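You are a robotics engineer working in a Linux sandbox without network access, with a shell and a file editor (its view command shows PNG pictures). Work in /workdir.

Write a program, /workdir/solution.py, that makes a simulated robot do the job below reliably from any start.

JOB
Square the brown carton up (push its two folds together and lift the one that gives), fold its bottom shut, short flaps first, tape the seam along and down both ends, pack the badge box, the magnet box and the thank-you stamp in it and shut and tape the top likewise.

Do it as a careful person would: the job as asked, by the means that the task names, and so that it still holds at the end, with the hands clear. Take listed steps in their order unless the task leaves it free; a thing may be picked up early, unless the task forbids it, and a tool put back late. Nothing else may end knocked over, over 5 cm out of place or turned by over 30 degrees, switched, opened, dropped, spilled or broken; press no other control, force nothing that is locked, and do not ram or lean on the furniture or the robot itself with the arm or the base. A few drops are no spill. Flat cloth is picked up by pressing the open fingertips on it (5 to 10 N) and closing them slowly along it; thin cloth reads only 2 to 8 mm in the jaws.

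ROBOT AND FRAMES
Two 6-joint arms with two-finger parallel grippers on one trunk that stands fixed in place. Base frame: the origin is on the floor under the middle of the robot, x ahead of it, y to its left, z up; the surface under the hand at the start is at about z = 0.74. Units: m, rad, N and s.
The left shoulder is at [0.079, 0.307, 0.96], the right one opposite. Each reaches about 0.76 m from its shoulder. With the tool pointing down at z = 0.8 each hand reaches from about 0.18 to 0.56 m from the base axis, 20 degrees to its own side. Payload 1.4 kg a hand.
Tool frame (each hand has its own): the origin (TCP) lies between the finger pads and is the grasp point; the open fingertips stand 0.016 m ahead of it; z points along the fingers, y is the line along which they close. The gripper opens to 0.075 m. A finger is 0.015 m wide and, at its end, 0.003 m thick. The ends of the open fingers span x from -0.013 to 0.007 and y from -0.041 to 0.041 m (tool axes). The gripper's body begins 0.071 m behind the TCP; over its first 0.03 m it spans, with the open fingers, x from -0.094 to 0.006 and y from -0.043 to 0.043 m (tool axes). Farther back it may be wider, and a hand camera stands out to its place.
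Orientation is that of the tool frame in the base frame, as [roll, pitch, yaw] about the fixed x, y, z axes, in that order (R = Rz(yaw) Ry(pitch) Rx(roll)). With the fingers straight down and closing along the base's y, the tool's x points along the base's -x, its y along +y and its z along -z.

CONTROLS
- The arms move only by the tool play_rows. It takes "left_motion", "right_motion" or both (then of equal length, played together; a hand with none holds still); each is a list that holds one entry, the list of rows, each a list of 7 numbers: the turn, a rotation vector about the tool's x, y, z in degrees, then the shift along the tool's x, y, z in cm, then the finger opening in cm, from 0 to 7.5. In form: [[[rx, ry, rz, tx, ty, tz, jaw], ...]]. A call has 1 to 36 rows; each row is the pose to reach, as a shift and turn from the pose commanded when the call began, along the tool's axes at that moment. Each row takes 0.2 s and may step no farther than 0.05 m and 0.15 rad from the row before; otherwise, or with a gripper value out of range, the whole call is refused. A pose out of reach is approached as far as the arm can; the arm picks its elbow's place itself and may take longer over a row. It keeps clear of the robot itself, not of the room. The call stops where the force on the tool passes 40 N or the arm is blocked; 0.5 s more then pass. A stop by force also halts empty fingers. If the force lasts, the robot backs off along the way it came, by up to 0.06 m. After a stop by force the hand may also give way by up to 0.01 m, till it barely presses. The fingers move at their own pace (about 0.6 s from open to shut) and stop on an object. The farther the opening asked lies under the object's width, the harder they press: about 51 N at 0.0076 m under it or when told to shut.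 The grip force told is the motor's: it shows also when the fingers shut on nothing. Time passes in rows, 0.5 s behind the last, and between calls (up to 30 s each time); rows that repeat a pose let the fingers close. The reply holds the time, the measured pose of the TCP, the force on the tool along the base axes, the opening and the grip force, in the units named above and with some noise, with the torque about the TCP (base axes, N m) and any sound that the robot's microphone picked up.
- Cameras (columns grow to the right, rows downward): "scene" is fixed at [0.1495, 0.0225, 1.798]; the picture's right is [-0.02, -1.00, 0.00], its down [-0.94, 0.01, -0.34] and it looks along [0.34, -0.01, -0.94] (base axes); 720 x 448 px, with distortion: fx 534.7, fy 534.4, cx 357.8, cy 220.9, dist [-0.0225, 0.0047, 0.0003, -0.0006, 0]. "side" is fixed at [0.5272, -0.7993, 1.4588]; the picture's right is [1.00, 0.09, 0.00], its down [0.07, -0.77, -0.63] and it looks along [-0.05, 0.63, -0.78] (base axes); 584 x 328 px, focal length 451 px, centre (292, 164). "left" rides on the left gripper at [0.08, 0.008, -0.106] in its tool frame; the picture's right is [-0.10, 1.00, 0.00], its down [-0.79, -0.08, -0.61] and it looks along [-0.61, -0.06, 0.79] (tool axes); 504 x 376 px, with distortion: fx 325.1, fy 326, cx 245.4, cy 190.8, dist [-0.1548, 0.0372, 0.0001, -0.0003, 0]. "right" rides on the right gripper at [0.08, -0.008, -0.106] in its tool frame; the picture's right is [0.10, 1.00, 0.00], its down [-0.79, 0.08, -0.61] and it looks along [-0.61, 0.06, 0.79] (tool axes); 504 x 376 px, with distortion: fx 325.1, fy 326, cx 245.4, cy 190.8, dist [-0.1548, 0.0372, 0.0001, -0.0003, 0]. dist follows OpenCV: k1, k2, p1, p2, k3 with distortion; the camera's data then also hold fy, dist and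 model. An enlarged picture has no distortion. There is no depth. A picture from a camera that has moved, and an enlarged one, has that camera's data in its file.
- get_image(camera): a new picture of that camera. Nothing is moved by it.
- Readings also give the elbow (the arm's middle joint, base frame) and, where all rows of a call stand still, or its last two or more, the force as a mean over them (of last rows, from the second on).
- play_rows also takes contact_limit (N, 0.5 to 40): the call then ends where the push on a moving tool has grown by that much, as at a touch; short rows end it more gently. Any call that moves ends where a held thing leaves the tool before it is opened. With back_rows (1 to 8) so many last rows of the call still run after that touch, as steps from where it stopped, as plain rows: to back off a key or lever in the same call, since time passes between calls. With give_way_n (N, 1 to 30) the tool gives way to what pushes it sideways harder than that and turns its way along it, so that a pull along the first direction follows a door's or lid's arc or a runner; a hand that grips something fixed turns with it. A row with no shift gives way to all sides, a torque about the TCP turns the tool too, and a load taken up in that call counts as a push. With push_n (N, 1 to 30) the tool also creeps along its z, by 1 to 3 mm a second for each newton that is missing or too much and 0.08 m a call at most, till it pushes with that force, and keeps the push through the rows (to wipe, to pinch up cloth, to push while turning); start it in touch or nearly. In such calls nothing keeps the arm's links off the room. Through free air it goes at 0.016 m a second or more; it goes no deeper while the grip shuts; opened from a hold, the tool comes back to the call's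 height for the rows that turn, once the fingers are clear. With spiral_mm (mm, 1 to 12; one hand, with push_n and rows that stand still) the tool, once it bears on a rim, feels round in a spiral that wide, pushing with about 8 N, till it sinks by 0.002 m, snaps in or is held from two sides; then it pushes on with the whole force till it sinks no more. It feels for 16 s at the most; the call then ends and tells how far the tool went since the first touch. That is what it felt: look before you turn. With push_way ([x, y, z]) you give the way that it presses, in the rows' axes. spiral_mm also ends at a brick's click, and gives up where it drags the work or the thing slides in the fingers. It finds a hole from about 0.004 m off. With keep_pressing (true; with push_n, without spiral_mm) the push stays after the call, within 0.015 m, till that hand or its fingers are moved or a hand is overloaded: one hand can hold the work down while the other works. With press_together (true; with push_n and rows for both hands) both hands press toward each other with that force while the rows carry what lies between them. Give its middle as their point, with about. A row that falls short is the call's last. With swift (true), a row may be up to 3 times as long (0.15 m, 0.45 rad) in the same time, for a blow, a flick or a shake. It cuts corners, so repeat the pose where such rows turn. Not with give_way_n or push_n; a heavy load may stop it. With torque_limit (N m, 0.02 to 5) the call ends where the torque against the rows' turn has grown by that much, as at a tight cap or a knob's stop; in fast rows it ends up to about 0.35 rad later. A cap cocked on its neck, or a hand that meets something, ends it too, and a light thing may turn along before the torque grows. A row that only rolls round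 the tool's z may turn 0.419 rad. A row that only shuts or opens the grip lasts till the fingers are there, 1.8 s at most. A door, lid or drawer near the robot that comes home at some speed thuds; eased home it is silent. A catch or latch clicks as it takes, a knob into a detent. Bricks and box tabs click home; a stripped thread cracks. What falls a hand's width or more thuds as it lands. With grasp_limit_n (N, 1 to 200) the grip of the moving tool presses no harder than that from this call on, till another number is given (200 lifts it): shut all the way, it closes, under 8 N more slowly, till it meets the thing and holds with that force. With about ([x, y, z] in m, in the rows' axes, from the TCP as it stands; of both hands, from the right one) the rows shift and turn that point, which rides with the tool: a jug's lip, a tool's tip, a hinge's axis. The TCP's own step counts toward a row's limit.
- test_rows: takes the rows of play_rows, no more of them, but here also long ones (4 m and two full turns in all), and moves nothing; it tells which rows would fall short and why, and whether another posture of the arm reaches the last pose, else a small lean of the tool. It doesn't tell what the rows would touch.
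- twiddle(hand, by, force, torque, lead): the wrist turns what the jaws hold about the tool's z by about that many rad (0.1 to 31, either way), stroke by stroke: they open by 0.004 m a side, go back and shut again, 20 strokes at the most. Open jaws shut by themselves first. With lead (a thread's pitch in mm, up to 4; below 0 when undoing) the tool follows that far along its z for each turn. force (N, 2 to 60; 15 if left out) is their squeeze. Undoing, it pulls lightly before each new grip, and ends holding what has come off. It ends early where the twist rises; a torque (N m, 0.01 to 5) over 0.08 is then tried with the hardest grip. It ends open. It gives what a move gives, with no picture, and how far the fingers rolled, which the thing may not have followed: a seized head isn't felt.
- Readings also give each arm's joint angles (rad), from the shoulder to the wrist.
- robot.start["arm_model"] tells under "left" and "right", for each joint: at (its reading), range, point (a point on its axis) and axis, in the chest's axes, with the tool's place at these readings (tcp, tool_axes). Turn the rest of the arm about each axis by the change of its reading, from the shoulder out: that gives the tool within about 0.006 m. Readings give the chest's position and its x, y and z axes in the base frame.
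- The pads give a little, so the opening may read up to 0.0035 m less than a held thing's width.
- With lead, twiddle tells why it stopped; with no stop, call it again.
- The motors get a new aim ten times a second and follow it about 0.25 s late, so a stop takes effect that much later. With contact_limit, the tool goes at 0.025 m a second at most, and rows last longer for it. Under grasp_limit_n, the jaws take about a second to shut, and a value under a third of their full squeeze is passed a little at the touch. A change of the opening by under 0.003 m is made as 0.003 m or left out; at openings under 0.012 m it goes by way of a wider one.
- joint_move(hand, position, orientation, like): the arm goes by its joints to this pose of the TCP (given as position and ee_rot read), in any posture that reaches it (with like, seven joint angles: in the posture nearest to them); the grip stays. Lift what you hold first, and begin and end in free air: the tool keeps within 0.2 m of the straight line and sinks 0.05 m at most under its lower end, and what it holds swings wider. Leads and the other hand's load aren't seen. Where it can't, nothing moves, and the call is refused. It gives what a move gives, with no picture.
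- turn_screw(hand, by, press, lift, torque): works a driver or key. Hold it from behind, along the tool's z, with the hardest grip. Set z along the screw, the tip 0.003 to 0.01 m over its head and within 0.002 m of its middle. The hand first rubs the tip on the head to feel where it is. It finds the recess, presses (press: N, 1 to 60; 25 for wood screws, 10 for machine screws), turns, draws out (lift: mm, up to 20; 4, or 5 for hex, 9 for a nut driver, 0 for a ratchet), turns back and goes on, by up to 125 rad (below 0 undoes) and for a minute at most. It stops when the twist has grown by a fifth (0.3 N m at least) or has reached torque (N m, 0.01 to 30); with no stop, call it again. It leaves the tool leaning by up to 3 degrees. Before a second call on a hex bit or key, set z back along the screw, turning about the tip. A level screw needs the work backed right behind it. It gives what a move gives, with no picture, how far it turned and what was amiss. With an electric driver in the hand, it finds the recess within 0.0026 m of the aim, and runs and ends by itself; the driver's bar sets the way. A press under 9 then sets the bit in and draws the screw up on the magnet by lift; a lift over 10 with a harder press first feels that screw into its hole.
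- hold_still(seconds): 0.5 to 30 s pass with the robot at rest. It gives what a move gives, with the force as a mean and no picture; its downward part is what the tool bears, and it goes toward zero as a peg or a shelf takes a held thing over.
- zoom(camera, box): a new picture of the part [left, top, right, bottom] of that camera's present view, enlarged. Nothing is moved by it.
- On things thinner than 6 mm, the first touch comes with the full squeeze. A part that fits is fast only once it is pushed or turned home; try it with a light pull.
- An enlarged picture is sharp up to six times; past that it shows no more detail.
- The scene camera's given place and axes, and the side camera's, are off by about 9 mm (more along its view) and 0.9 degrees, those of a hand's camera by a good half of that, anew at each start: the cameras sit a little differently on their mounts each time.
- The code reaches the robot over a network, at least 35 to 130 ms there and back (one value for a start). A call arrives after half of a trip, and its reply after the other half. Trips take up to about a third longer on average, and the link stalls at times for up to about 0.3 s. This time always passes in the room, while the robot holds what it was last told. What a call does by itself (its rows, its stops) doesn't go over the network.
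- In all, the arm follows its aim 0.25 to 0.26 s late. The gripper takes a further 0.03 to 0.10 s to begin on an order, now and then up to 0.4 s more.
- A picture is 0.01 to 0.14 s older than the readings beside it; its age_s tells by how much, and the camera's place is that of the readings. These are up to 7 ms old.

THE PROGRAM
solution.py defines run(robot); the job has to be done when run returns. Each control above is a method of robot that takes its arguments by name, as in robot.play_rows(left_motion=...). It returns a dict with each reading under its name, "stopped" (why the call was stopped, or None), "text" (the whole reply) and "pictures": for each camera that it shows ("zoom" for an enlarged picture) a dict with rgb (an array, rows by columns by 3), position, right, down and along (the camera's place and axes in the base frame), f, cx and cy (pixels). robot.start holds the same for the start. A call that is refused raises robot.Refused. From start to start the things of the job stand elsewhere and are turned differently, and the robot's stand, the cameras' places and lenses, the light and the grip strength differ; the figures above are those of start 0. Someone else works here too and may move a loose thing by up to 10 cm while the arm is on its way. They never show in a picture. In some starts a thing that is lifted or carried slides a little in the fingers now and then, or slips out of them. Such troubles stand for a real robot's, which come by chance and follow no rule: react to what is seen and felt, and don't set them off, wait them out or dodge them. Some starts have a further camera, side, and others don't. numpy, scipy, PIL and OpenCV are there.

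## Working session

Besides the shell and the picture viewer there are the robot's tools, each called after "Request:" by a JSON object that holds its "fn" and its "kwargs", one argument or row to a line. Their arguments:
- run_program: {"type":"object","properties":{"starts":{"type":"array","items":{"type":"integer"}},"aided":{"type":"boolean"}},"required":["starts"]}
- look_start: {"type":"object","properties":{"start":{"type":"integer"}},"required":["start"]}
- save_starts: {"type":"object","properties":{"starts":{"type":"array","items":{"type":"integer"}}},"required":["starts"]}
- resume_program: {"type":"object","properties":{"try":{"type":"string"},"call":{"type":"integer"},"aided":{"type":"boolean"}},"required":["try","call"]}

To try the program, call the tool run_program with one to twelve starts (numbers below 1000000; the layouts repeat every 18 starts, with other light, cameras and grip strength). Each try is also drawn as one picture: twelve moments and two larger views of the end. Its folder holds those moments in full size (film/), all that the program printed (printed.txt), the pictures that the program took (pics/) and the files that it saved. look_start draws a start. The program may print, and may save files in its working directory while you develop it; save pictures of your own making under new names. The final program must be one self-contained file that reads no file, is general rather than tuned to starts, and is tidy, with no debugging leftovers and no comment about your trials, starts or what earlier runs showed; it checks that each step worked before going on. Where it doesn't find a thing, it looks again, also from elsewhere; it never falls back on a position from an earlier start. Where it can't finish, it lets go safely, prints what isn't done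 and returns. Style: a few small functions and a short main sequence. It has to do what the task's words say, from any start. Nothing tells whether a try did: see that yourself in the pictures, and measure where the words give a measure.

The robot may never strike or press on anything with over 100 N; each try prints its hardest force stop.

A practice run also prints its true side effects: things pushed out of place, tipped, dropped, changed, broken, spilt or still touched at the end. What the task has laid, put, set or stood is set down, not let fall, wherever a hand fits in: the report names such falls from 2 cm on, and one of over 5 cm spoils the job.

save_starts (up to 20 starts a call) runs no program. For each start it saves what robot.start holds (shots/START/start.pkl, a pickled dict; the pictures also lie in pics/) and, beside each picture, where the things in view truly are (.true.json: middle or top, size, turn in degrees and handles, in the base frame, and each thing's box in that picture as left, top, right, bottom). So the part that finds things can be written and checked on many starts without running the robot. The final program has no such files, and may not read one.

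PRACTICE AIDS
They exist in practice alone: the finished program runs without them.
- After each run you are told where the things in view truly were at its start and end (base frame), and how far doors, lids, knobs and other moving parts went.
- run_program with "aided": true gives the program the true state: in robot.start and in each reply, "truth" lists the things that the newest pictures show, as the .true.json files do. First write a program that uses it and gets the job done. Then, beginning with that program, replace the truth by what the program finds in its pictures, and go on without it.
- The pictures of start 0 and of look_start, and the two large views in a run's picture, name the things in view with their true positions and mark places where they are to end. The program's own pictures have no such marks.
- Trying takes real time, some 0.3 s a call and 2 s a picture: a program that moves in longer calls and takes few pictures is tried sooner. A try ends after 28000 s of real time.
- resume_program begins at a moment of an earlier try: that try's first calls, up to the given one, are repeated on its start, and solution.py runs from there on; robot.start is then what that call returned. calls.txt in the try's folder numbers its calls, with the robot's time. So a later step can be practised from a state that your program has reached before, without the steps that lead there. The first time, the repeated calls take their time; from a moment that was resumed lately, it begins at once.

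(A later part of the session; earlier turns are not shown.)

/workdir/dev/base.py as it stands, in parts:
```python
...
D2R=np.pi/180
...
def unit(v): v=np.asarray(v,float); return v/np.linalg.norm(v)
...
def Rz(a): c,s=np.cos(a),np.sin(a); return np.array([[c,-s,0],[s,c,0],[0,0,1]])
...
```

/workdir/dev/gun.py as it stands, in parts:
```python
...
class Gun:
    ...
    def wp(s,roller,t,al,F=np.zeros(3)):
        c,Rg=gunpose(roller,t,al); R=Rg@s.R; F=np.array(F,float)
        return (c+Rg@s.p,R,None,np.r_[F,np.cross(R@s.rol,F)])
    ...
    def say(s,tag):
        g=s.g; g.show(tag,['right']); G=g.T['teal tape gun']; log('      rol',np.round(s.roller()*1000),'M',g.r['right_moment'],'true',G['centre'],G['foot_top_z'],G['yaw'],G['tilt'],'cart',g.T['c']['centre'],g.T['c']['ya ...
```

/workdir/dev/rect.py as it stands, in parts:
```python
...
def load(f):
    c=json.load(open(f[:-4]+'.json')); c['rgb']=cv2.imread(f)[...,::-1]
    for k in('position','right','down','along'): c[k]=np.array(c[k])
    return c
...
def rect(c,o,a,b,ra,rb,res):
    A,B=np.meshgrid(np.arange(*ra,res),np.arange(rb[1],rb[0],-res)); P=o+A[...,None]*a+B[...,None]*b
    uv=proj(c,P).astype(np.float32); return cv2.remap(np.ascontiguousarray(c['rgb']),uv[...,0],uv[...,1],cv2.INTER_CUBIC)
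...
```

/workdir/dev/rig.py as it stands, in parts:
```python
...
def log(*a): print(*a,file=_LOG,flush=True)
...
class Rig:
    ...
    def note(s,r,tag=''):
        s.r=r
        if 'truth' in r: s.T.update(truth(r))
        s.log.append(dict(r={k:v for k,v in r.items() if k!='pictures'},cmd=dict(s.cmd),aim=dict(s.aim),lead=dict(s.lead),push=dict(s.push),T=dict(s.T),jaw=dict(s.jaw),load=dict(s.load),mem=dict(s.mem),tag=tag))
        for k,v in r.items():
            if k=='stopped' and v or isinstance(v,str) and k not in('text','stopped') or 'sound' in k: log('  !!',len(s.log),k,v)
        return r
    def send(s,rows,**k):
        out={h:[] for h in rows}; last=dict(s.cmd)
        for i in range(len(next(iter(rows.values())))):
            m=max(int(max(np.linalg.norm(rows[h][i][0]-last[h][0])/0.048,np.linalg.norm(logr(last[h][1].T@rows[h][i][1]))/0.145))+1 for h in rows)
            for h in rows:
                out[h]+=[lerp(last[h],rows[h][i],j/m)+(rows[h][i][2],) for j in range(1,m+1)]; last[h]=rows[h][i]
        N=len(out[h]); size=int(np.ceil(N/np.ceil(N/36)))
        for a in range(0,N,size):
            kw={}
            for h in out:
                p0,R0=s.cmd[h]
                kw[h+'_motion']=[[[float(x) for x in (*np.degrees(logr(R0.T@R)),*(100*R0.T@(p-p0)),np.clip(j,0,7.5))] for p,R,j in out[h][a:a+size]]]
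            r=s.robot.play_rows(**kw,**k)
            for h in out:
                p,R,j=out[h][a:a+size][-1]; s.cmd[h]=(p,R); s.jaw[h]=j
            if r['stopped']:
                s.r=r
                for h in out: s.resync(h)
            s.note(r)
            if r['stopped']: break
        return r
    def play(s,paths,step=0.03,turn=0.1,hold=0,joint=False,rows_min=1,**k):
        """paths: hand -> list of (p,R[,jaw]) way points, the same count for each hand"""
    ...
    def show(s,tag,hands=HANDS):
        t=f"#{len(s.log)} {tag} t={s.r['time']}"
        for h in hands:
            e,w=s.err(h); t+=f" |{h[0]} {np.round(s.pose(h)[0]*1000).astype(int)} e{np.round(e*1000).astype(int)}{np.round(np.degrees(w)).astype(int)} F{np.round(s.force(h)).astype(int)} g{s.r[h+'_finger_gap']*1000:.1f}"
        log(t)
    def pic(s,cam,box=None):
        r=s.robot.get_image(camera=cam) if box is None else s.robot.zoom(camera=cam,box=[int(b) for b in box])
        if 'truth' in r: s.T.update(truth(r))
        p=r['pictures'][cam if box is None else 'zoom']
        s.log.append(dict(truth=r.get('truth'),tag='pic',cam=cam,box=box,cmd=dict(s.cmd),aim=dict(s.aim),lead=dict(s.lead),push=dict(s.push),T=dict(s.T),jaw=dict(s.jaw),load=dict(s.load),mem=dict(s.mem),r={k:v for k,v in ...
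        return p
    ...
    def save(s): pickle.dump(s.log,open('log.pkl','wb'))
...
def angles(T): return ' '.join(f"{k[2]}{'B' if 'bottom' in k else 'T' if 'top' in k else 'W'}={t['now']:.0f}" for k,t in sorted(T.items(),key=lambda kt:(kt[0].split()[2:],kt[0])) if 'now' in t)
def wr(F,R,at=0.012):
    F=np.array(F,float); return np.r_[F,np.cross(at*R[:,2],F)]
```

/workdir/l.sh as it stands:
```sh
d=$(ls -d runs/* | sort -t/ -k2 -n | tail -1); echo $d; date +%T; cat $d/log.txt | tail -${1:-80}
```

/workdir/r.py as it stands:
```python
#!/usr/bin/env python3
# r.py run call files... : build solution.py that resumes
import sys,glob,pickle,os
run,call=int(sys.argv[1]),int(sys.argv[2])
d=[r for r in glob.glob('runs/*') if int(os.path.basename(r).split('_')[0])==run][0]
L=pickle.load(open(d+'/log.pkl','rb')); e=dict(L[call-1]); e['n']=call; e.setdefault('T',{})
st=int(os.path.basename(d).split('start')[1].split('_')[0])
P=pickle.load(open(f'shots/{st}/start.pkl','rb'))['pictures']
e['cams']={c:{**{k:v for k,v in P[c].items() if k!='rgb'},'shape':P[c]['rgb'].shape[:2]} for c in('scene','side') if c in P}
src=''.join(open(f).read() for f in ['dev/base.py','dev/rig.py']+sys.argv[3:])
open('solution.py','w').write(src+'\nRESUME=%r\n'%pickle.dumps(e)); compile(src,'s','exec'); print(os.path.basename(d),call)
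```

Request:
{"fn": "resume_program", "kwargs": {
  "try": "015_start1",
  "call": 21,
  "aided": true
}}

```text
start 1: the program ran to its end; ended at 86 s after 24 calls; force stops 0; side effects: order tape gun is still touched; picture: runs/016_start1/film.png
truly, at the start (base frame, m): brown carton middle [0.357, -0.127, 0.742], turned -89.0 degrees; badge box middle [0.262, 0.081, 0.755], turned 151.0 degrees; brown carton inside top [0.312, -0.127, 0.818], turned -89.0 degrees; magnet box middle [0.373, 0.115, 0.757], turned -135.0 degrees; thank-you stamp middle [0.578, -0.041, 0.752], turned -154.0 degrees; brown carton back wall middle [0.358, -0.277, 0.751], turned to 178.0 degrees (shut 90.0, open 0.0); brown carton back bottom flap middle [0.269, -0.277, 0.751], turned to 0.0 degrees (shut 90.0, open 0.0); brown carton front bottom flap middle [0.268, -0.128, 0.742], turned to 0.0 degrees (shut 90.0, open 0.0); brown carton left wall middle [0.356, -0.092, 0.748], turned to 2.0 degrees (shut 90.0, open 0.0); brown carton back top flap middle [0.447, -0.276, 0.751], turned to 0.0 degrees (shut 90.0, open 0.0); brown carton left bottom flap middle [0.271, -0.092, 0.748], turned to 0.0 degrees (shut 90.0, open 0.0); brown carton front top flap middle [0.445, -0.126, 0.742], turned to 0.0 degrees (shut 90.0, open 0.0); brown carton left top flap middle [0.441, -0.091, 0.748], turned to 0.0 degrees (shut 90.0, open 0.0); teal tape gun middle [0.479, -0.595, 0.769], turned 20.0 degrees
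truly, at the end (base frame, m): brown carton middle [0.266, -0.149, 0.742], turned -78.0 degrees; badge box middle [0.262, 0.081, 0.755], turned 151.0 degrees; brown carton inside top [0.223, -0.159, 0.818], turned -78.0 degrees; magnet box middle [0.373, 0.115, 0.757], turned -135.0 degrees; thank-you stamp middle [0.578, -0.041, 0.752], turned -154.0 degrees; teal tape gun middle [0.481, -0.138, 0.893], turned -177.0 degrees; brown carton left top flap middle [0.342, -0.098, 0.748], turned to 0.4 degrees (shut 90.0, open 0.0); brown carton front top flap middle [0.353, -0.131, 0.742], turned to -0.0 degrees (shut 90.0, open 0.0); brown carton left wall middle [0.259, -0.115, 0.748], turned to 2.0 degrees (shut 90.0, open 0.0); brown carton back top flap middle [0.384, -0.278, 0.751], turned to 0.4 degrees (shut 90.0, open 0.0); brown carton left bottom flap middle [0.176, -0.132, 0.748], turned to 0.0 degrees (shut 90.0, open 0.0); brown carton back wall middle [0.297, -0.296, 0.751], turned to 178.0 degrees (shut 90.0, open 0.0); brown carton front bottom flap middle [0.179, -0.168, 0.742], turned to 0.0 degrees (shut 90.0, open 0.0); leaflet middle [0.786, -0.284, 0.873], turned -89.0 degrees; brown carton back bottom flap middle [0.21, -0.314, 0.751], turned to 0.0 degrees (shut 90.0, open 0.0)
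truly, parts that move: brown carton back wall turns from 90 (shut) to 0 (open) degrees: 178 at the start, 178 to 178 on the way, 178 at the end; brown carton back bottom flap turns from 90 (shut) to 0 (open) degrees: 0 at the start, 0 to 0 on the way, 0 at the end; brown carton front bottom flap turns from 90 (shut) to 0 (open) degrees: 0 at the start, 0 to 0 on the way, 0 at the end; brown carton left wall turns from 90 (shut) to 0 (open) degrees: 2 at the start, 2 to 2 on the way, 2 at the end; brown carton back top flap turns from 90 (shut) to 0 (open) degrees: 0 at the start, 0 to 0.5 on the way, 0.4 at the end; brown carton left bottom flap turns from 90 (shut) to 0 (open) degrees: 0 at the start, 0 to 0 on the way, 0 at the end; brown carton front top flap turns from 90 (shut) to 0 (open) degrees: 0 at the start, 0 to 0 on the way, -0 at the end; brown carton left top flap turns from 90 (shut) to 0 (open) degrees: 0 at the start, 0 to 0.5 on the way, 0.4 at the end
```

```bash
cd /workdir && ./l.sh; ./m.py -c 2 -w 500 -k left
```

```text
runs/016_start1
23:34:41
#24 press 45 t=41.2 |r [ 324 -151  934] e[-3  0 -3][0 1 0] F[0 0 9] g21.8
      rol [ 445. -129.  759.] M [0.04, -1.02, -0.09] true [0.387, -0.139, 0.899] [0.746, 1.053] 12.0 92 cart [0.357, -0.127, 0.742] -89.0 []
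#25 roll t=44.1 |r [ 276 -161  934] e[-1 -1 -4][-1  0  0] F[2 1 4] g21.8
      rol [ 400. -144.  760.] M [0.13, -1.11, 0.05] true [0.342, -0.151, 0.899] [0.747, 1.051] 10.0 91 cart [0.357, -0.127, 0.742] -89.0 []
#27 lift t=46.9 |r [ 276 -161  978] e[-2  0  1][0 0 0] F[ 1  1 -6] g21.8
      rol [ 400. -139.  805.] M [-0.14, 0.33, -0.02] true [0.338, -0.149, 0.939] [0.785, 1.093] 11.0 92 cart [0.357, -0.127, 0.742] -89.0 []
#30 press 20 t=53.9 |r [ 264 -162  866] e[-1  0 -2][1 3 0] F[-1  1  5] g21.8
      rol [ 444. -129.  754.] M [0.15, -1.14, -0.01] true [0.339, -0.148, 0.862] [0.747, 0.976] 12.0 93 cart [0.357, -0.127, 0.742] -89.0 []
  ?? unreachable right [ 0.2165 -0.1712  0.8683] [-0.3048  0.4972  3.1733 -1.2222  0.2899  0.9862]
#31 roll t=56.9 |r [ 258 -185  858] e[ 41 -14 -11][-2 -1 -2] F[0 2 0] g21.8
      rol [ 445. -163.  756.] M [0.11, -0.85, 0.07] true [0.335, -0.175, 0.856] [0.748, 0.964] 8.0 89 cart [0.357, -0.127, 0.742] -89.0 []
  ?? unreachable right [ 0.2165 -0.1712  0.9083] [-0.3048 -0.202   3.1454 -0.4951  0.2899  0.9862]
  !! 32 right hand out of reach, approached as far as the arm can row 8 (row 8: the arm would meet the robot's body; short by 0.01 m and 0.035 rad)
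#33 lift t=59.0 |r [ 250 -182  907] e[ 33 -11  -1][-2 -2 -2] F[ 1  0 -5] g21.8
      rol [ 438. -159.  807.] M [-0.12, 0.42, -0.02] true [0.323, -0.17, 0.902] [0.793, 1.012] 9.0 90 cart [0.357, -0.127, 0.742] -89.0 []
#36 press 75 t=67.2 |r [ 445 -137  976] e[16 -4 -1][ 5  0 -2] F[-2 -1 14] g21.8
      rol [ 466. -116.  764.] M [-0.12, -0.15, 0.0] true [0.481, -0.127, 0.913] [0.746, 1.08] 30.0 97 cart [0.357, -0.127, 0.742] -89.0 []
#37 roll t=70.2 |r [ 401 -143  974] e[22  0 -3][ 5 -5  0] F[3 1 8] g21.8
      rol [ 440. -122.  764.] M [0.48, -0.52, 0.0] true [0.443, -0.129, 0.914] [0.746, 1.082] 24.0 96 cart [0.357, -0.127, 0.742] -89.0 []
#39 lift t=73.0 |r [ 391 -148  991] e[ 12  -5 -26][ 1  3 -1] F[ 0  0 -6] g21.8
      rol [ 403. -142.  777.] M [-0.03, 0.07, 0.02] true [0.422, -0.141, 0.92] [0.756, 1.084] 18.0 92 cart [0.357, -0.127, 0.742] -89.0 []
  ?? unreachable right [ 0.5015 -0.1209  1.0117] [0.0565 1.0418 0.5144 1.8092 0.7165 1.3913]
  ?? unreachable right [ 0.5015 -0.1209  0.9717] [0.0565 0.9852 0.7827 1.5976 0.7165 1.3913]
  ?? unreachable right [ 0.5015 -0.1209  0.9717] [0.0565 0.9852 0.7827 1.5976 0.7165 1.3913]
#42 press 95 t=80.4 |r [ 526 -127  966] e[24 -6 -6][ 5 -2 -3] F[ 5 -1 10] g21.8
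      rol [ 482. -115.  757.] M [0.03, 0.27, -0.03] true [0.539, -0.12, 0.892] [0.733, 1.05] 120.0 96 cart [0.347, -0.128, 0.742] -87.0 []
  ?? unreachable right [ 0.4523 -0.1296  0.9717] [0.054  0.9202 0.9033 1.5449 0.717  1.3875]
#43 roll t=83.4 |r [ 470 -132  962] e[ 18  -3 -10][ 5  2 -3] F[5 0 9] g21.8
      rol [ 410. -121.  757.] M [0.24, 0.63, -0.06] true [0.476, -0.122, 0.887] [0.724, 1.049] 144.0 96 cart [0.274, -0.144, 0.742] -78.0 []
  ?? unreachable right [ 0.4523 -0.1296  1.0117] [0.0427 0.7061 1.122  1.5527 0.7196 1.3708]
#45 lift t=86.2 |r [ 472 -139  973] e[ 20  -9 -39][ 0  1 -2] F[ 0  0 -6] g21.8
      rol [ 417. -147.  766.] M [0.0, 0.04, -0.02] true [0.481, -0.138, 0.893] [0.733, 1.052] -177.0 90 cart [0.266, -0.149, 0.742] -78.0 []
runs/016_start1 5 (1000, 990)
```

View /workdir/v/m.png

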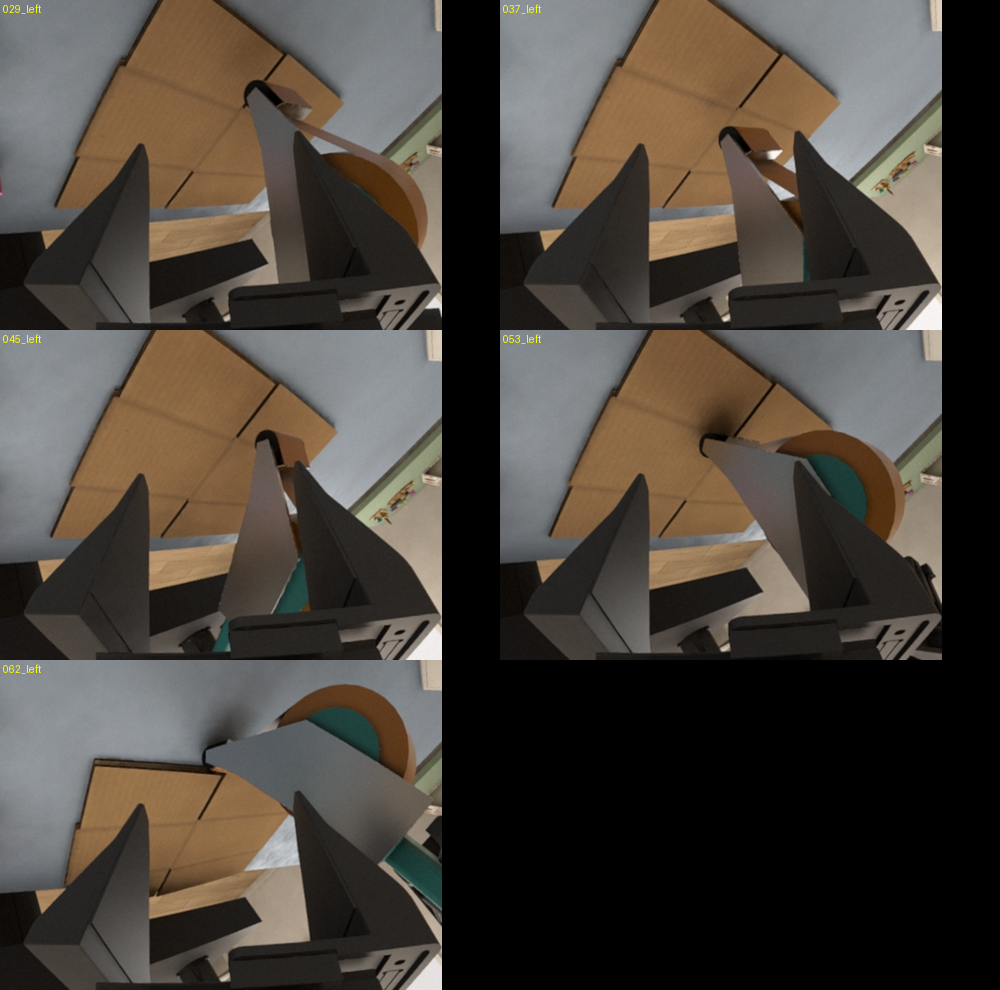

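```bash
cd /workdir && python3 - <<'EOF'
s=open('dev/rig.py').read()
s=s.replace("""            if r['stopped']:
                s.r=r""","""            if r['stopped'] or any('out of reach' in k for k in r):
                s.r=r""")
open('dev/rig.py','w').write(s)
EOF
cat > dev/e10.py <<'EOF'
def run(robot):
    g=Rig(robot); T=g.T; u=Gun(g); t=Rz(181*D2R)@X
    p=np.array([0.42,-0.092,0.764]); al=58; F=8
    g.play({'right':[u.wp(p+0.04*Z,t,al)]},hold=1)
    g.play({'right':[u.wp(p,t,al)]},hold=2,step=0.01)
    g.play({'right':[u.wp(p,t,al,-F*Z)]},hold=3,rows_min=5); u.say('press %d'%al)
    for k in (1,2,3,4):
        g.play({'right':[u.wp(p+0.03*k*t,t,al,-F*Z)]},hold=2,step=0.005); u.say('roll'); g.pic('left')
    g.play({'right':[u.wp(p+0.12*t+0.04*Z,t,al)]},hold=2,step=0.005); g.pic('left'); u.say('lift'); g.pic('scene')
    g.save()
EOF
./r.py 15 21 dev/gun.py dev/e10.py
```

```text
015_start1 21
```

Request:
{"fn": "resume_program", "kwargs": {
  "try": "015_start1",
  "call": 21,
  "aided": true
}}

```text
start 1: the program ran to its end; ended at 53 s after 14 calls; force stops 0; side effects: order tape gun is still touched; picture: runs/017_start1/film.png
truly, at the start (base frame, m): brown carton middle [0.357, -0.127, 0.742], turned -89.0 degrees; badge box middle [0.262, 0.081, 0.755], turned 151.0 degrees; brown carton inside top [0.312, -0.127, 0.818], turned -89.0 degrees; magnet box middle [0.373, 0.115, 0.757], turned -135.0 degrees; thank-you stamp middle [0.578, -0.041, 0.752], turned -154.0 degrees; brown carton back wall middle [0.358, -0.277, 0.751], turned to 178.0 degrees (shut 90.0, open 0.0); brown carton back bottom flap middle [0.269, -0.277, 0.751], turned to 0.0 degrees (shut 90.0, open 0.0); brown carton front bottom flap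 middle [0.268, -0.128, 0.742], turned to 0.0 degrees (shut 90.0, open 0.0); brown carton left wall middle [0.356, -0.092, 0.748], turned to 2.0 degrees (shut 90.0, open 0.0); brown carton back top flap middle [0.447, -0.276, 0.751], turned to 0.0 degrees (shut 90.0, open 0.0); brown carton left bottom flap middle [0.271, -0.092, 0.748], turned to 0.0 degrees (shut 90.0, open 0.0); brown carton front top flap middle [0.445, -0.126, 0.742], turned to 0.0 degrees (shut 90.0, open 0.0); brown carton left top flap middle [0.441, -0.091, 0.748], turned to 0.0 degrees (shut 90.0, open 0.0); teal tape gun middle [0.479, -0.595, 0.769], turned 20.0 degrees
truly, at the end (base frame, m): brown carton middle [0.357, -0.127, 0.742], turned -89.0 degrees; badge box middle [0.262, 0.081, 0.755], turned 151.0 degrees; brown carton inside top [0.312, -0.127, 0.818], turned -89.0 degrees; magnet box middle [0.373, 0.115, 0.757], turned -135.0 degrees; thank-you stamp middle [0.578, -0.041, 0.752], turned -154.0 degrees; teal tape gun middle [0.271, -0.095, 0.952], turned 3.0 degrees; brown carton left top flap middle [0.441, -0.091, 0.748], turned to 0.3 degrees (shut 90.0, open 0.0); brown carton left wall middle [0.356, -0.092, 0.748], turned to 2.0 degrees (shut 90.0, open 0.0); brown carton front top flap middle [0.445, -0.126, 0.742], turned to 0.0 degrees (shut 90.0, open 0.0); brown carton left bottom flap middle [0.271, -0.092, 0.748], turned to 0.4 degrees (shut 90.0, open 0.0); brown carton front bottom flap middle [0.268, -0.128, 0.742], turned to 0.0 degrees (shut 90.0, open 0.0); brown carton back top flap middle [0.447, -0.276, 0.751], turned to 0.0 degrees (shut 90.0, open 0.0); brown carton back wall middle [0.358, -0.277, 0.751], turned to 178.0 degrees (shut 90.0,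 open 0.0); brown carton back bottom flap middle [0.269, -0.278, 0.751], turned to 0.0 degrees (shut 90.0, open 0.0)
truly, parts that move: brown carton back wall turns from 90 (shut) to 0 (open) degrees: 178 at the start, 178 to 178 on the way, 178 at the end; brown carton back bottom flap turns from 90 (shut) to 0 (open) degrees: 0 at the start, 0 to 0 on the way, 0 at the end; brown carton front bottom flap turns from 90 (shut) to 0 (open) degrees: 0 at the start, 0 to 0 on the way, 0 at the end; brown carton left wall turns from 90 (shut) to 0 (open) degrees: 2 at the start, 2 to 2 on the way, 2 at the end; brown carton back top flap turns from 90 (shut) to 0 (open) degrees: 0 at the start, 0 to 0 on the way, 0 at the end; brown carton left bottom flap turns from 90 (shut) to 0 (open) degrees: 0 at the start, 0 to 0.4 on the way, 0.4 at the end; brown carton front top flap turns from 90 (shut) to 0 (open) degrees: 0 at the start, 0 to 0 on the way, 0 at the end; brown carton left top flap turns from 90 (shut) to 0 (open) degrees: 0 at the start, 0 to 0.4 on the way, 0.3 at the end
```

```bash
cd /workdir && ./l.sh; ./m.py -c 3 -w 500 -s 1
```

```text
runs/017_start1
23:36:37
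#24 press 58 t=40.4 |r [336 -93 960] e[ 0  1 -1][0 0 0] F[ 0 -1  6] g21.8
      rol [419. -91. 763.] M [-0.17, -0.26, 0.0] true [0.389, -0.092, 0.91] [0.745, 1.075] 4.0 93 cart [0.357, -0.127, 0.742] -89.0 []
#25 roll t=42.7 |r [306 -96 960] e[ 0 -2 -2][-1  0 -1] F[2 0 2] g21.8
      rol [391. -97. 763.] M [-0.05, -0.47, 0.03] true [0.36, -0.096, 0.91] [0.745, 1.074] 2.0 91 cart [0.357, -0.127, 0.742] -89.0 []
#27 roll t=45.0 |r [277 -96 960] e[ 0 -1 -1][ 0  0 -1] F[ 3 -1  2] g21.8
      rol [361. -97. 763.] M [0.01, -0.45, 0.07] true [0.33, -0.096, 0.91] [0.745, 1.074] 2.0 92 cart [0.357, -0.127, 0.742] -89.0 []
#29 roll t=47.2 |r [246 -97 960] e[ 0 -2 -1][ 0  0 -1] F[ 3 -1  2] g21.8
      rol [331. -97. 763.] M [0.06, -0.48, 0.06] true [0.3, -0.096, 0.91] [0.745, 1.074] 2.0 92 cart [0.357, -0.127, 0.742] -89.0 []
#31 roll t=49.7 |r [217 -97 960] e[ 0 -2 -2][ 0  0 -1] F[3 0 2] g21.8
      rol [301. -98. 763.] M [0.02, -0.43, 0.07] true [0.27, -0.096, 0.91] [0.745, 1.074] 3.0 92 cart [0.357, -0.127, 0.742] -89.0 []
#34 lift t=52.4 |r [ 218  -96 1005] e[1 0 4][ 0 -1 -1] F[ 0  0 -6] g21.8
      rol [304. -95. 809.] M [0.0, 0.27, -0.02] true [0.271, -0.095, 0.952] [0.788, 1.117] 3.0 92 cart [0.357, -0.127, 0.742] -89.0 []
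runs/017_start1 6 (1500, 660)
```

View /workdir/v/m.png

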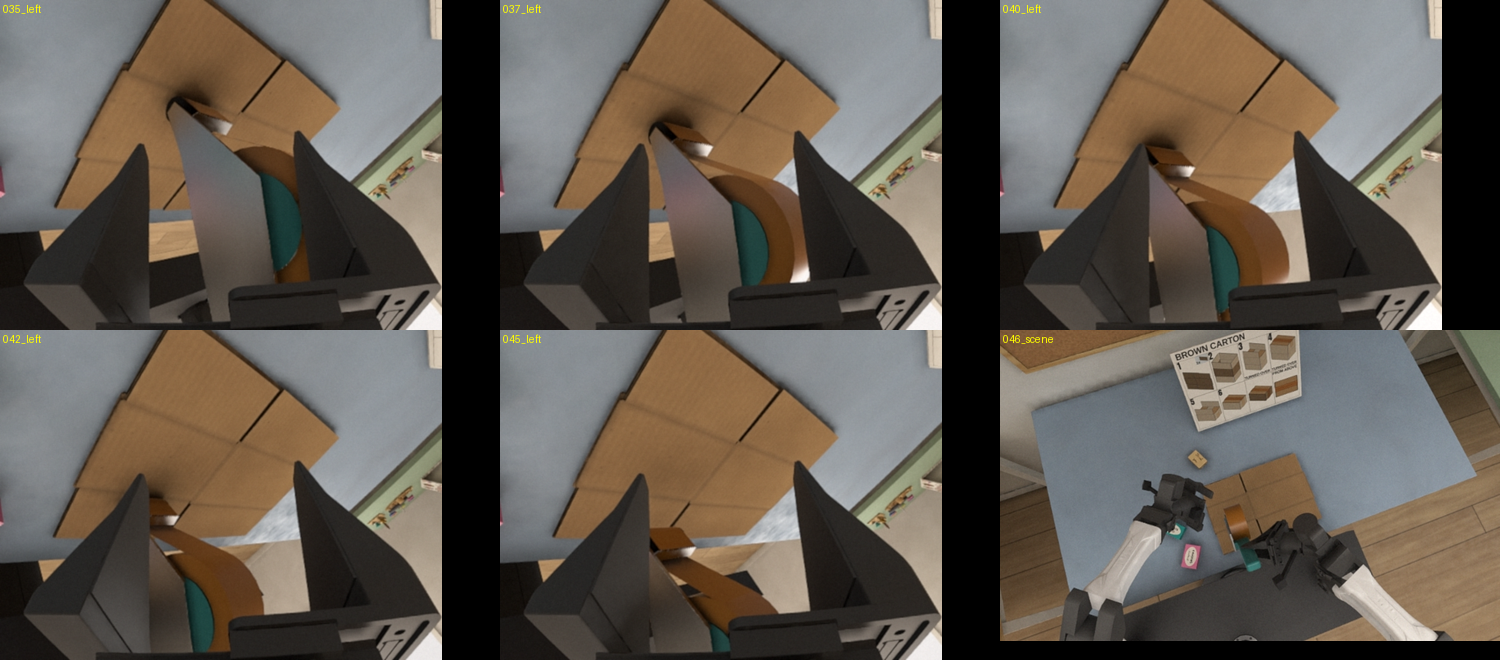

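```bash
cd /workdir && python3 - <<'EOF'
import sys; sys.path.insert(0,'dev')
from rect import *
out=[]
for s in range(18):
    c=load(f'shots/{s}/pics/000_scene.png')
    ra,rb=(-0.7,0.9),(0.0,1.05); res=0.0032
    im=rect(c,np.array([0,0,0.745]),np.array([0,-1.,0]),np.array([1.,0,0]),ra,rb,res).copy()
    T={t['name']:t for cam in('scene','side','left','right') for t in json.load(open(f'shots/{s}/pics/000_{cam}.true.json'))['things']}
    px=lambda p:(int((-p[1]-ra[0])/res),int((rb[1]-p[0])/res))
    for x in (0.2,0.4,0.6,0.8): im[px((x,0))[1],::4]=255
    for y in (-0.6,-0.3,0,0.3): im[::4,px((0,y))[0]]=255
    for n,t in T.items():
        if 'size' in t and 'centre' in t and 'carton' not in n:
            a=np.radians(t['yaw']); u=np.array([np.cos(a),np.sin(a)]); v=np.array([-u[1],u[0]]); C=np.array(t['centre'][:2])
            cv2.polylines(im,[np.array([px(C+i*u*t['size'][0]/2+j*v*t['size'][1]/2) for i,j in((1,1),(1,-1),(-1,-1),(-1,1))])],True,(255,255,0))
    cv2.putText(im,str(s),(5,20),0,0.7,(255,0,0),2); out.append(im[:325,:500])
for k in range(2):
    cv2.imwrite(f'v/lay{k}.png',np.vstack([np.hstack(out[9*k+3*i:9*k+3*i+3]) for i in range(3)])[...,::-1])
EOF
```

```text
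(no output)
```

View /workdir/v/lay0.png

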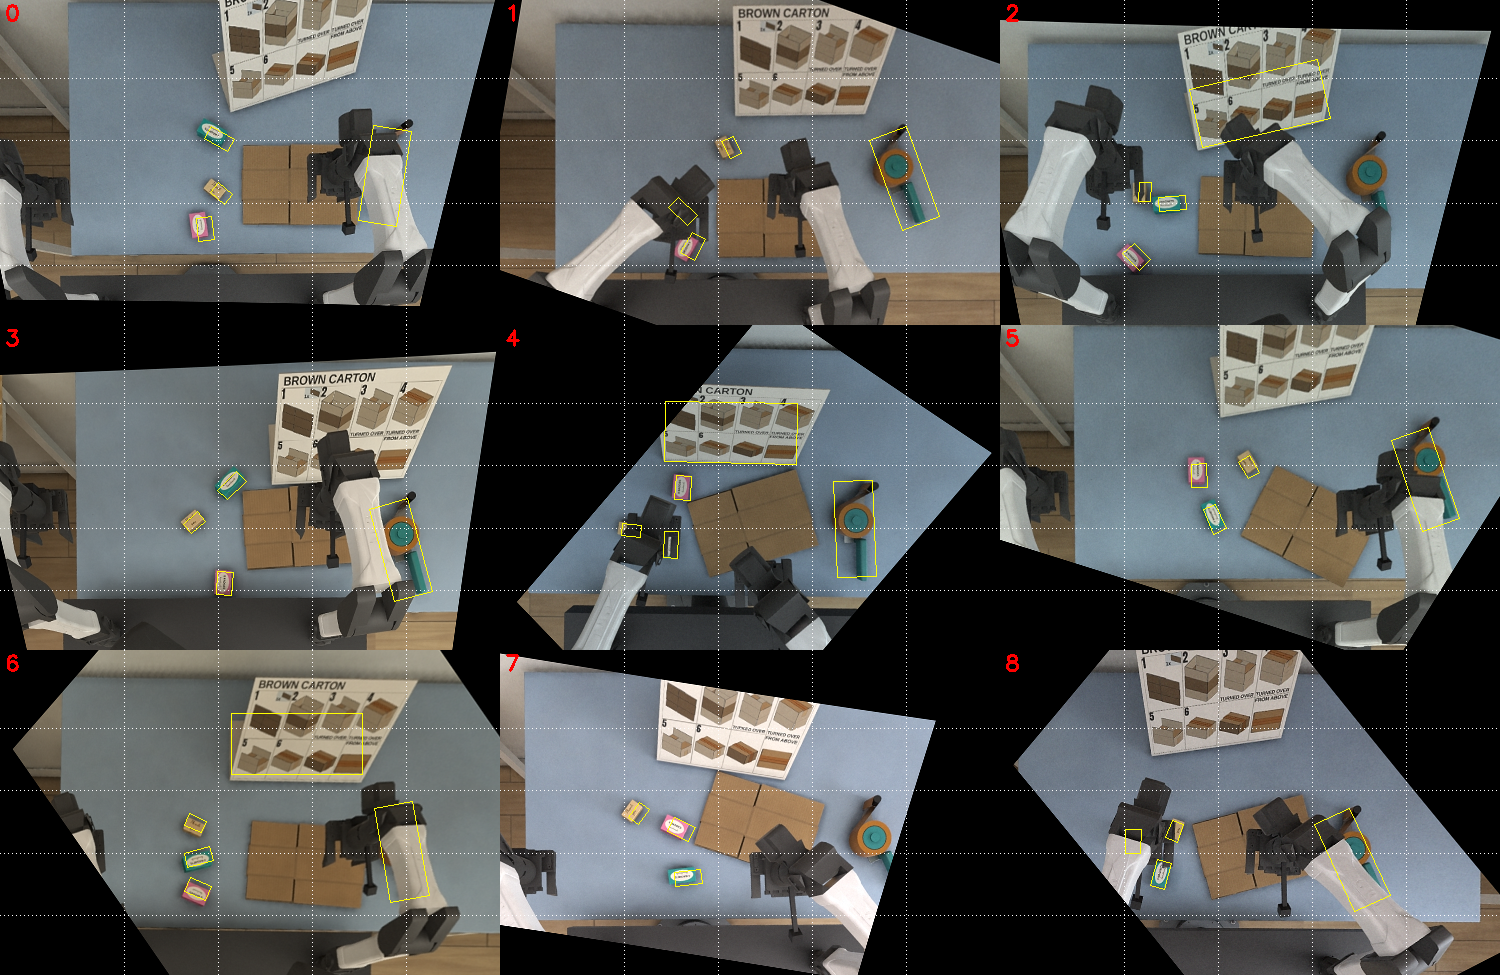

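View /workdir/v/lay1.png

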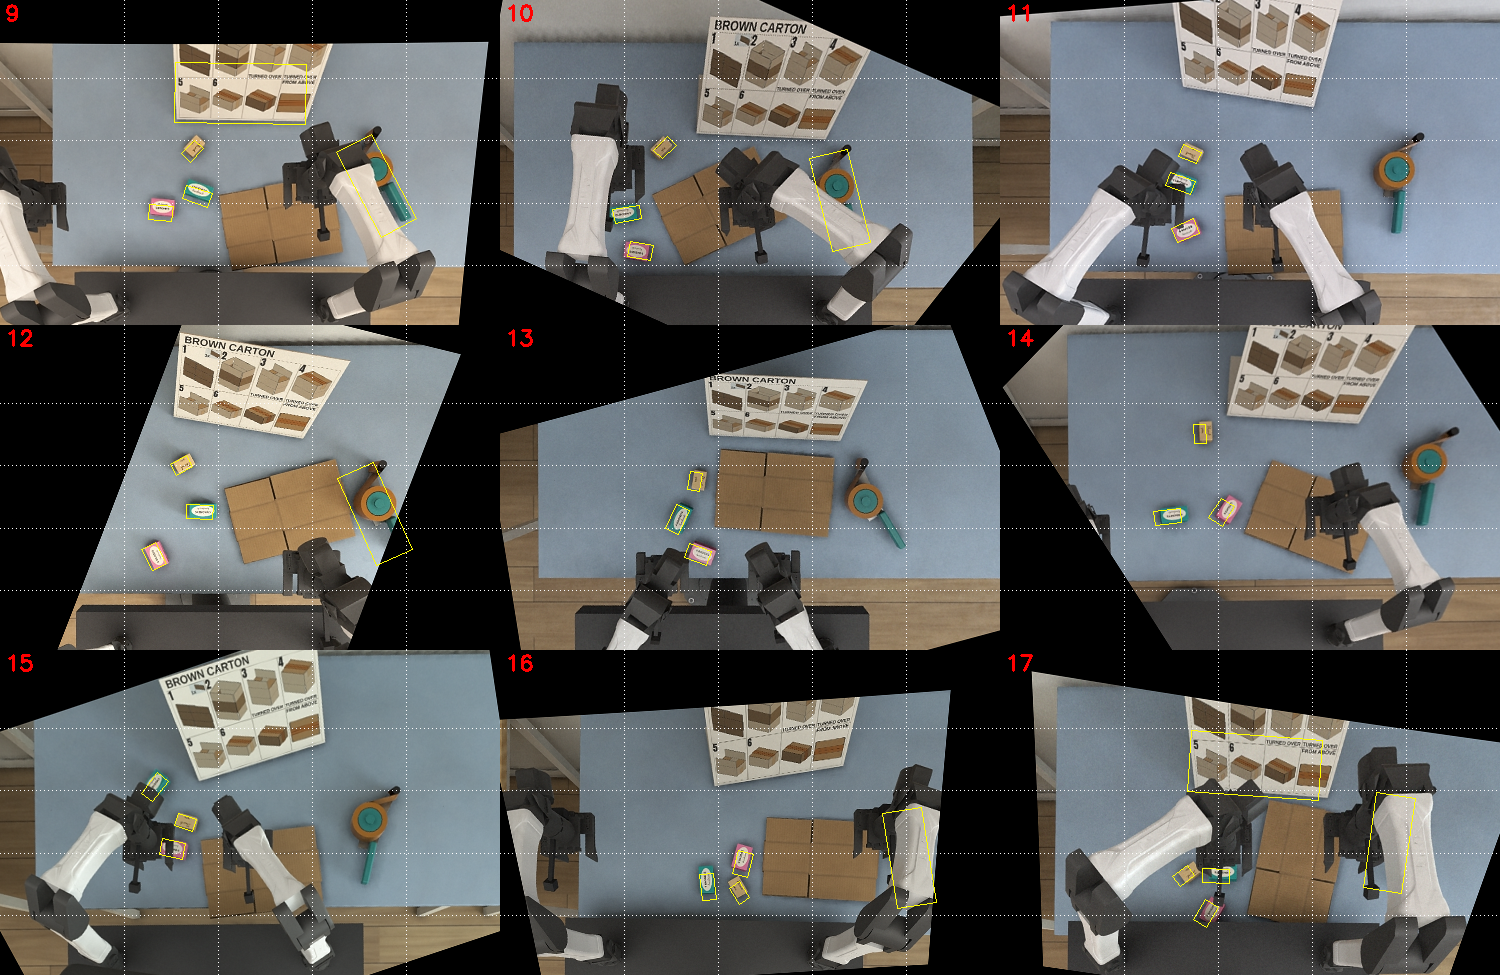

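```bash
cd /workdir && cat > dev/e11.py <<'EOF'
def run(robot):
    g=Rig(robot); T=g.T; g.pic('side')
    N=np.zeros(3)
    def tip(p,R): return p-0.012*R[:,2]
    def geo():
        a=-unit(T['c back wall']['axis']); a[2]=0; u=np.cross(Z,a); H2=np.array(T['c right wall']['pivot']); H2[2]=0.743; return u,H2,T['c left wall']['now']
    u,H2,th0=geo(); RR=g.aim['right'][1]; RL=g.aim['left'][1]
    def rf(th,r=0.142,o=0.004): t=th*D2R; return H2+r*(-u*np.cos(t)+Z*np.sin(t))-o*(u*np.sin(t)+Z*np.cos(t))
    g.play({'right':[(tip(rf(118),RR),RR,0,wr(1.5*u-3*Z,RR))],'left':[(g.aim['left'][0],RL,0,N)]},rows_min=3,hold=2); log(angles(T),T['c right wall']['pivot'])
    g.play({'left':[(g.aim['left'][0]+0.10*u+0.05*Z,RL,0,N),(g.aim['left'][0]+0.25*u+0.15*Z,RL)]},step=0.02); log('left away',angles(T),T['c right wall']['pivot']); g.pic('side')
    for th in (125,132,140): g.play({'right':[(tip(rf(th),RR),RR,0,wr(0.5*u-3*Z,RR))]},step=0.01,hold=1); g.show(str(th),['right']); log(angles(T),T['c right wall']['pivot'])
    for tgt in (140,150,160,168):
        for th in (tgt-20,tgt-10,tgt): g.play({'right':[(tip(rf(th,0.135),RR),RR,0,wr(-3*Z,RR))]},step=0.01,hold=1)
        g.note(robot.hold_still(seconds=2)); g.show('max',['right']); log(angles(T),T['c right wall']['pivot'])
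        g.play({'right':[(tip(rf(th,0.135),RR),RR,0,N) for th in range(tgt,59,-10)]},step=0.01,hold=1); log('  released',angles(T),T['c right wall']['pivot'])
        g.note(robot.hold_still(seconds=5)); log('  later',angles(T)); g.pic('side')
        u,H2,th0=geo()
        g.play({'right':[(tip(rf(th,0.135),RR),RR,0,wr(-2*Z,RR)) for th in range(70,tgt-15,10)]},step=0.01,hold=1); log('  again',angles(T),T['c right wall']['pivot'])
    g.save()
EOF
./r.py 11 19 dev/e11.py
```

```text
011_start1 19
```

Request:
{"fn": "resume_program", "kwargs": {
  "try": "011_start1",
  "call": 19,
  "aided": true
}}

```text
start 1: the program ran to its end; ended at 145 s after 41 calls; force stops 0; side effects: order carton right is still touched; picture: runs/018_start1/film.png
truly, at the start (base frame, m): brown carton middle [0.357, -0.127, 0.742], turned -89.0 degrees; badge box middle [0.262, 0.081, 0.755], turned 151.0 degrees; brown carton inside top [0.312, -0.127, 0.818], turned -89.0 degrees; magnet box middle [0.373, 0.115, 0.757], turned -135.0 degrees; thank-you stamp middle [0.578, -0.041, 0.752], turned -154.0 degrees; brown carton back wall middle [0.358, -0.277, 0.751], turned to 178.0 degrees (shut 90.0, open 0.0); brown carton back bottom flap middle [0.269, -0.277, 0.751], turned to 0.0 degrees (shut 90.0, open 0.0); brown carton front bottom flap middle [0.268, -0.128, 0.742], turned to 0.0 degrees (shut 90.0, open 0.0); brown carton left wall middle [0.356, -0.092, 0.748], turned to 2.0 degrees (shut 90.0, open 0.0); brown carton back top flap middle [0.447, -0.276, 0.751], turned to 0.0 degrees (shut 90.0, open 0.0); brown carton left bottom flap middle [0.271, -0.092, 0.748], turned to 0.0 degrees (shut 90.0, open 0.0); brown carton front top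 flap middle [0.445, -0.126, 0.742], turned to 0.0 degrees (shut 90.0, open 0.0); brown carton left top flap middle [0.441, -0.091, 0.748], turned to 0.0 degrees (shut 90.0, open 0.0); teal tape gun middle [0.479, -0.595, 0.769], turned 20.0 degrees
truly, at the end (base frame, m): brown carton middle [0.338, 0.234, 0.742], turned -77.0 degrees; badge box middle [0.212, 0.348, 0.755], turned -165.0 degrees; thank-you stamp middle [0.578, -0.041, 0.752], turned -154.0 degrees; brown carton right wall middle [0.362, 0.132, 0.819], turned to 95.3 degrees (shut 90.0, open 0.0); brown carton right bottom flap middle [0.279, 0.112, 0.818], turned to -0.0 degrees (shut 90.0, open 0.0); brown carton back wall middle [0.335, 0.248, 0.895], turned to 84.7 degrees (shut 90.0, open 0.0); brown carton right top flap middle [0.445, 0.151, 0.818], turned to -0.0 degrees (shut 90.0, open 0.0); brown carton back top flap middle [0.421, 0.268, 0.895], turned to 0.0 degrees (shut 90.0, open 0.0); brown carton back bottom flap middle [0.248, 0.227, 0.895], turned to 0.0 degrees (shut 90.0, open 0.0); brown carton front bottom flap middle [0.251, 0.214, 0.742], turned to 0.1 degrees (shut 90.0, open 0.0); brown carton front top flap middle [0.424, 0.254, 0.742], turned to 0.1 degrees (shut 90.0, open 0.0); brown carton left wall middle [0.311, 0.35, 0.818], turned to 95.3 degrees (shut 90.0, open 0.0); brown carton left top flap middle [0.394, 0.369, 0.818], turned to 0.6 degrees (shut 90.0, open 0.0); brown carton left bottom flap middle [0.228, 0.329, 0.818], turned to 1.4 degrees (shut 90.0, open 0.0)
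truly, parts that move: brown carton back wall turns from 90 (shut) to 0 (open) degrees: 178 at the start, 59.9 to 178 on the way, 84.7 at the end; brown carton back bottom flap turns from 90 (shut) to 0 (open) degrees: 0 at the start, 0 to 0 on the way, 0 at the end; brown carton front bottom flap turns from 90 (shut) to 0 (open) degrees: 0 at the start, 0 to 0.1 on the way, 0.1 at the end; brown carton left wall turns from 90 (shut) to 0 (open) degrees: 2 at the start, 2 to 120.1 on the way, 95.3 at the end; brown carton back top flap turns from 90 (shut) to 0 (open) degrees: 0 at the start, 0 to 0 on the way, 0 at the end; brown carton left bottom flap turns from 90 (shut) to 0 (open) degrees: 0 at the start, 0 to 1.5 on the way, 1.4 at the end; brown carton front top flap turns from 90 (shut) to 0 (open) degrees: 0 at the start, 0 to 0.1 on the way, 0.1 at the end; brown carton left top flap turns from 90 (shut) to 0 (open) degrees: 0 at the start, 0 to 0.7 on the way, 0.6 at the end
```

```bash
cd /workdir && ./l.sh; ./m.py -c 3 -w 500 -s 1
```

```text
runs/018_start1
23:42:19
bB=0 fB=0 lB=0 rB=-0 bT=-0 fT=0 lT=1 rT=-0 bW=60 lW=120 rW=120 [0.348, -0.306, 0.743]
left away bB=0 fB=0 lB=0 rB=-0 bT=-0 fT=0 lT=1 rT=-0 bW=82 lW=98 rW=98 [0.353, -0.255, 0.743]
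#24 125 t=48.6 |r [ 355 -235  868] e[ 0 -4 -5][0 0 0] F[1 0 1] g0.0
bB=0 fB=0 lB=0 rB=-0 bT=-0 fT=0 lT=1 rT=-0 bW=81 lW=99 rW=99 [0.353, -0.242, 0.743]
#25 132 t=49.8 |r [ 355 -220  858] e[-1 -3 -5][0 0 0] F[-1 -1  1] g0.0
bB=0 fB=0 lB=0 rB=-0 bT=-0 fT=0 lT=1 rT=-0 bW=80 lW=100 rW=100 [0.353, -0.226, 0.743]
#26 140 t=50.9 |r [ 355 -207  844] e[-1 -4 -5][0 0 0] F[ 1 -1  3] g0.0
bB=0 fB=0 lB=0 rB=-0 bT=-0 fT=0 lT=1 rT=-0 bW=77 lW=103 rW=103 [0.354, -0.215, 0.743]
#30 max t=58.2 |r [ 354 -212  839] e[-2 -4 -6][-1  0  0] F[ 0 -1  2] g0.0
bB=0 fB=0 lB=0 rB=-0 bT=-0 fT=0 lT=1 rT=-0 bW=90 lW=90 rW=90 [0.356, -0.182, 0.743]
  released bB=0 fB=0 lB=0 rB=-0 bT=-0 fT=0 lT=1 rT=-0 bW=117 lW=63 rW=63 [0.356, -0.182, 0.743]
  later bB=0 fB=0 lB=0 rB=-0 bT=-0 fT=0 lT=1 rT=-0 bW=117 lW=63 rW=63
  again bB=0 fB=0 lB=0 rB=-0 bT=-0 fT=0 lT=1 rT=-0 bW=77 lW=103 rW=103 [0.359, -0.144, 0.743]
#38 max t=83.0 |r [360 -77 825] e[ -1 -10  -1][-2  0  0] F[-3 -4  4] g0.0
bB=0 fB=0 lB=1 rB=-0 bT=-0 fT=0 lT=1 rT=-0 bW=70 lW=110 rW=110 [0.367, -0.093, 0.743]
  released bB=0 fB=0 lB=1 rB=-0 bT=0 fT=0 lT=1 rT=-0 bW=117 lW=63 rW=63 [0.363, -0.081, 0.743]
  later bB=0 fB=0 lB=1 rB=-0 bT=0 fT=0 lT=1 rT=-0 bW=117 lW=63 rW=63
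  again bB=0 fB=0 lB=2 rB=-0 bT=0 fT=0 lT=1 rT=-0 bW=70 lW=110 rW=110 [0.361, -0.034, 0.744]
#46 max t=108.8 |r [360  35 802] e[  6 -10  -2][-2 -1  0] F[-2 -4  2] g0.0
bB=0 fB=0 lB=2 rB=-0 bT=0 fT=0 lT=1 rT=-0 bW=67 lW=113 rW=113 [0.363, 0.025, 0.743]
  released bB=0 fB=0 lB=2 rB=-0 bT=0 fT=0 lT=1 rT=-0 bW=117 lW=63 rW=63 [0.353, 0.042, 0.743]
  later bB=0 fB=0 lB=2 rB=-0 bT=0 fT=0 lT=1 rT=-0 bW=117 lW=63 rW=63
  ?? unreachable right [0.3479 0.0841 0.8832] [0.8576 1.1561 0.4264 1.5592 1.5708 0.8676]
  ?? unreachable right [0.3453 0.1056 0.8739] [0.8883 1.2728 0.2402 1.6286 1.5708 0.8983]
  ?? unreachable right [0.3429 0.1251 0.861 ] [0.9147 1.3035 0.2402 1.5979 1.5708 0.9247]
  ?? unreachable right [0.3409 0.1421 0.8448] [0.9366 1.3382 0.2402 1.5632 1.5708 0.9466]
  !! 51 right hand out of reach, approached as far as the arm can row 13 (row 13: the arm would meet the other arm; short by 0.007 m and 0.017 rad)
  again bB=0 fB=0 lB=1 rB=-0 bT=0 fT=0 lT=1 rT=-0 bW=80 lW=100 rW=100 [0.363, 0.106, 0.743]
  ?? unreachable right [0.3395 0.1536 0.8299] [0.9508 1.3682 0.2402 1.5332 1.5708 0.9608]
  !! 52 right hand out of reach, approached as far as the arm can row 1 (row 1: the arm would meet the other arm; short by 0.021 m and 0.017 rad)
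  ?? unreachable right [0.3381 0.1648 0.8093] [0.9643 1.4079 0.2402 1.4935 1.5708 0.9743]
  !! 53 right hand out of reach, approached as far as the arm can row 1 (row 1: the arm would meet the other arm; short by 0.019 m and 0.017 rad)
  ?? unreachable right [0.3372 0.1723 0.787 ] [0.9731 1.4492 0.2402 1.4522 1.5708 0.9831]
  !! 54 right hand out of reach, approached as far as the arm can row 1 (row 1: the arm would meet the other arm; short by 0.019 m and 0.017 rad)
#55 max t=133.9 |r [355 112 864] e[0 0 0][0 0 0] F[ 1 -1  2] g0.0
bB=0 fB=0 lB=1 rB=-0 bT=0 fT=0 lT=1 rT=-0 bW=80 lW=100 rW=100 [0.363, 0.106, 0.743]
  ?? unreachable right [0.3372 0.1723 0.787 ] [0.9731 1.4492 0.2402 1.4522 1.5708 0.9831]
  ?? unreachable right [0.3381 0.1648 0.8093] [0.9643 1.4079 0.2402 1.4935 1.5708 0.9743]
  ?? unreachable right [0.3395 0.1536 0.8299] [0.9508 1.3682 0.2402 1.5332 1.5708 0.9608]
  ?? unreachable right [0.3412 0.1389 0.8483] [0.9326 1.331  0.2402 1.5704 1.5708 0.9426]
  ?? unreachable right [0.3434 0.1214 0.8638] [0.9098 1.297  0.2402 1.6044 1.5708 0.9198]
  ?? unreachable right [0.3458 0.1014 0.8761] [0.8825 1.2672 0.2402 1.6342 1.5708 0.8925]
  ?? unreachable right [0.3484 0.0796 0.8846] [0.8617 1.1932 0.3581 1.5903 1.5708 0.8717]
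  !! 56 right hand out of reach, approached as far as the arm can row 1 (row 1: the arm would meet the other arm; short by 0.018 m and 0.017 rad)
  !! 57 right hand out of reach, approached as far as the arm can row 1 (row 1: the arm would meet the other arm; short by 0.02 m and 0.052 rad)
  released bB=0 fB=0 lB=1 rB=-0 bT=0 fT=0 lT=1 rT=-0 bW=80 lW=100 rW=100 [0.363, 0.106, 0.743]
  later bB=0 fB=0 lB=1 rB=-0 bT=0 fT=0 lT=1 rT=-0 bW=80 lW=100 rW=100
  ?? unreachable right [0.3687 0.0792 0.8873] [0.821  1.246  0.2402 1.6554 1.5708 0.831 ]
  ?? unreachable right [0.3638 0.1021 0.89  ] [0.8571 1.2493 0.2402 1.6521 1.5708 0.8671]
  ?? unreachable right [0.3589 0.1251 0.8886] [0.8915 1.2599 0.2402 1.6415 1.5708 0.9015]
  ?? unreachable right [0.3541 0.1475 0.8832] [0.9232 1.277  0.2402 1.6244 1.5708 0.9332]
  ?? unreachable right [0.3496 0.1686 0.8739] [0.9517 1.2997 0.2402 1.6017 1.5708 0.9617]
  ?? unreachable right [0.3455 0.1879 0.861 ] [0.9764 1.3271 0.2402 1.5743 1.5708 0.9864]
  ?? unreachable right [0.3419 0.2046 0.8448] [0.997  1.3584 0.2402 1.543  1.5708 1.007 ]
  ?? unreachable right [0.3389 0.2184 0.826 ] [1.0133 1.3927 0.2402 1.5087 1.5708 1.0233]
  !! 60 right hand out of reach, approached as far as the arm can row 16 (row 16: the arm would meet the other arm; short by 0.003 m and 0.0 rad)
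  again bB=0 fB=0 lB=1 rB=-0 bT=0 fT=0 lT=1 rT=-0 bW=85 lW=95 rW=95 [0.363, 0.127, 0.744]
runs/018_start1 5 (1500, 660)
```

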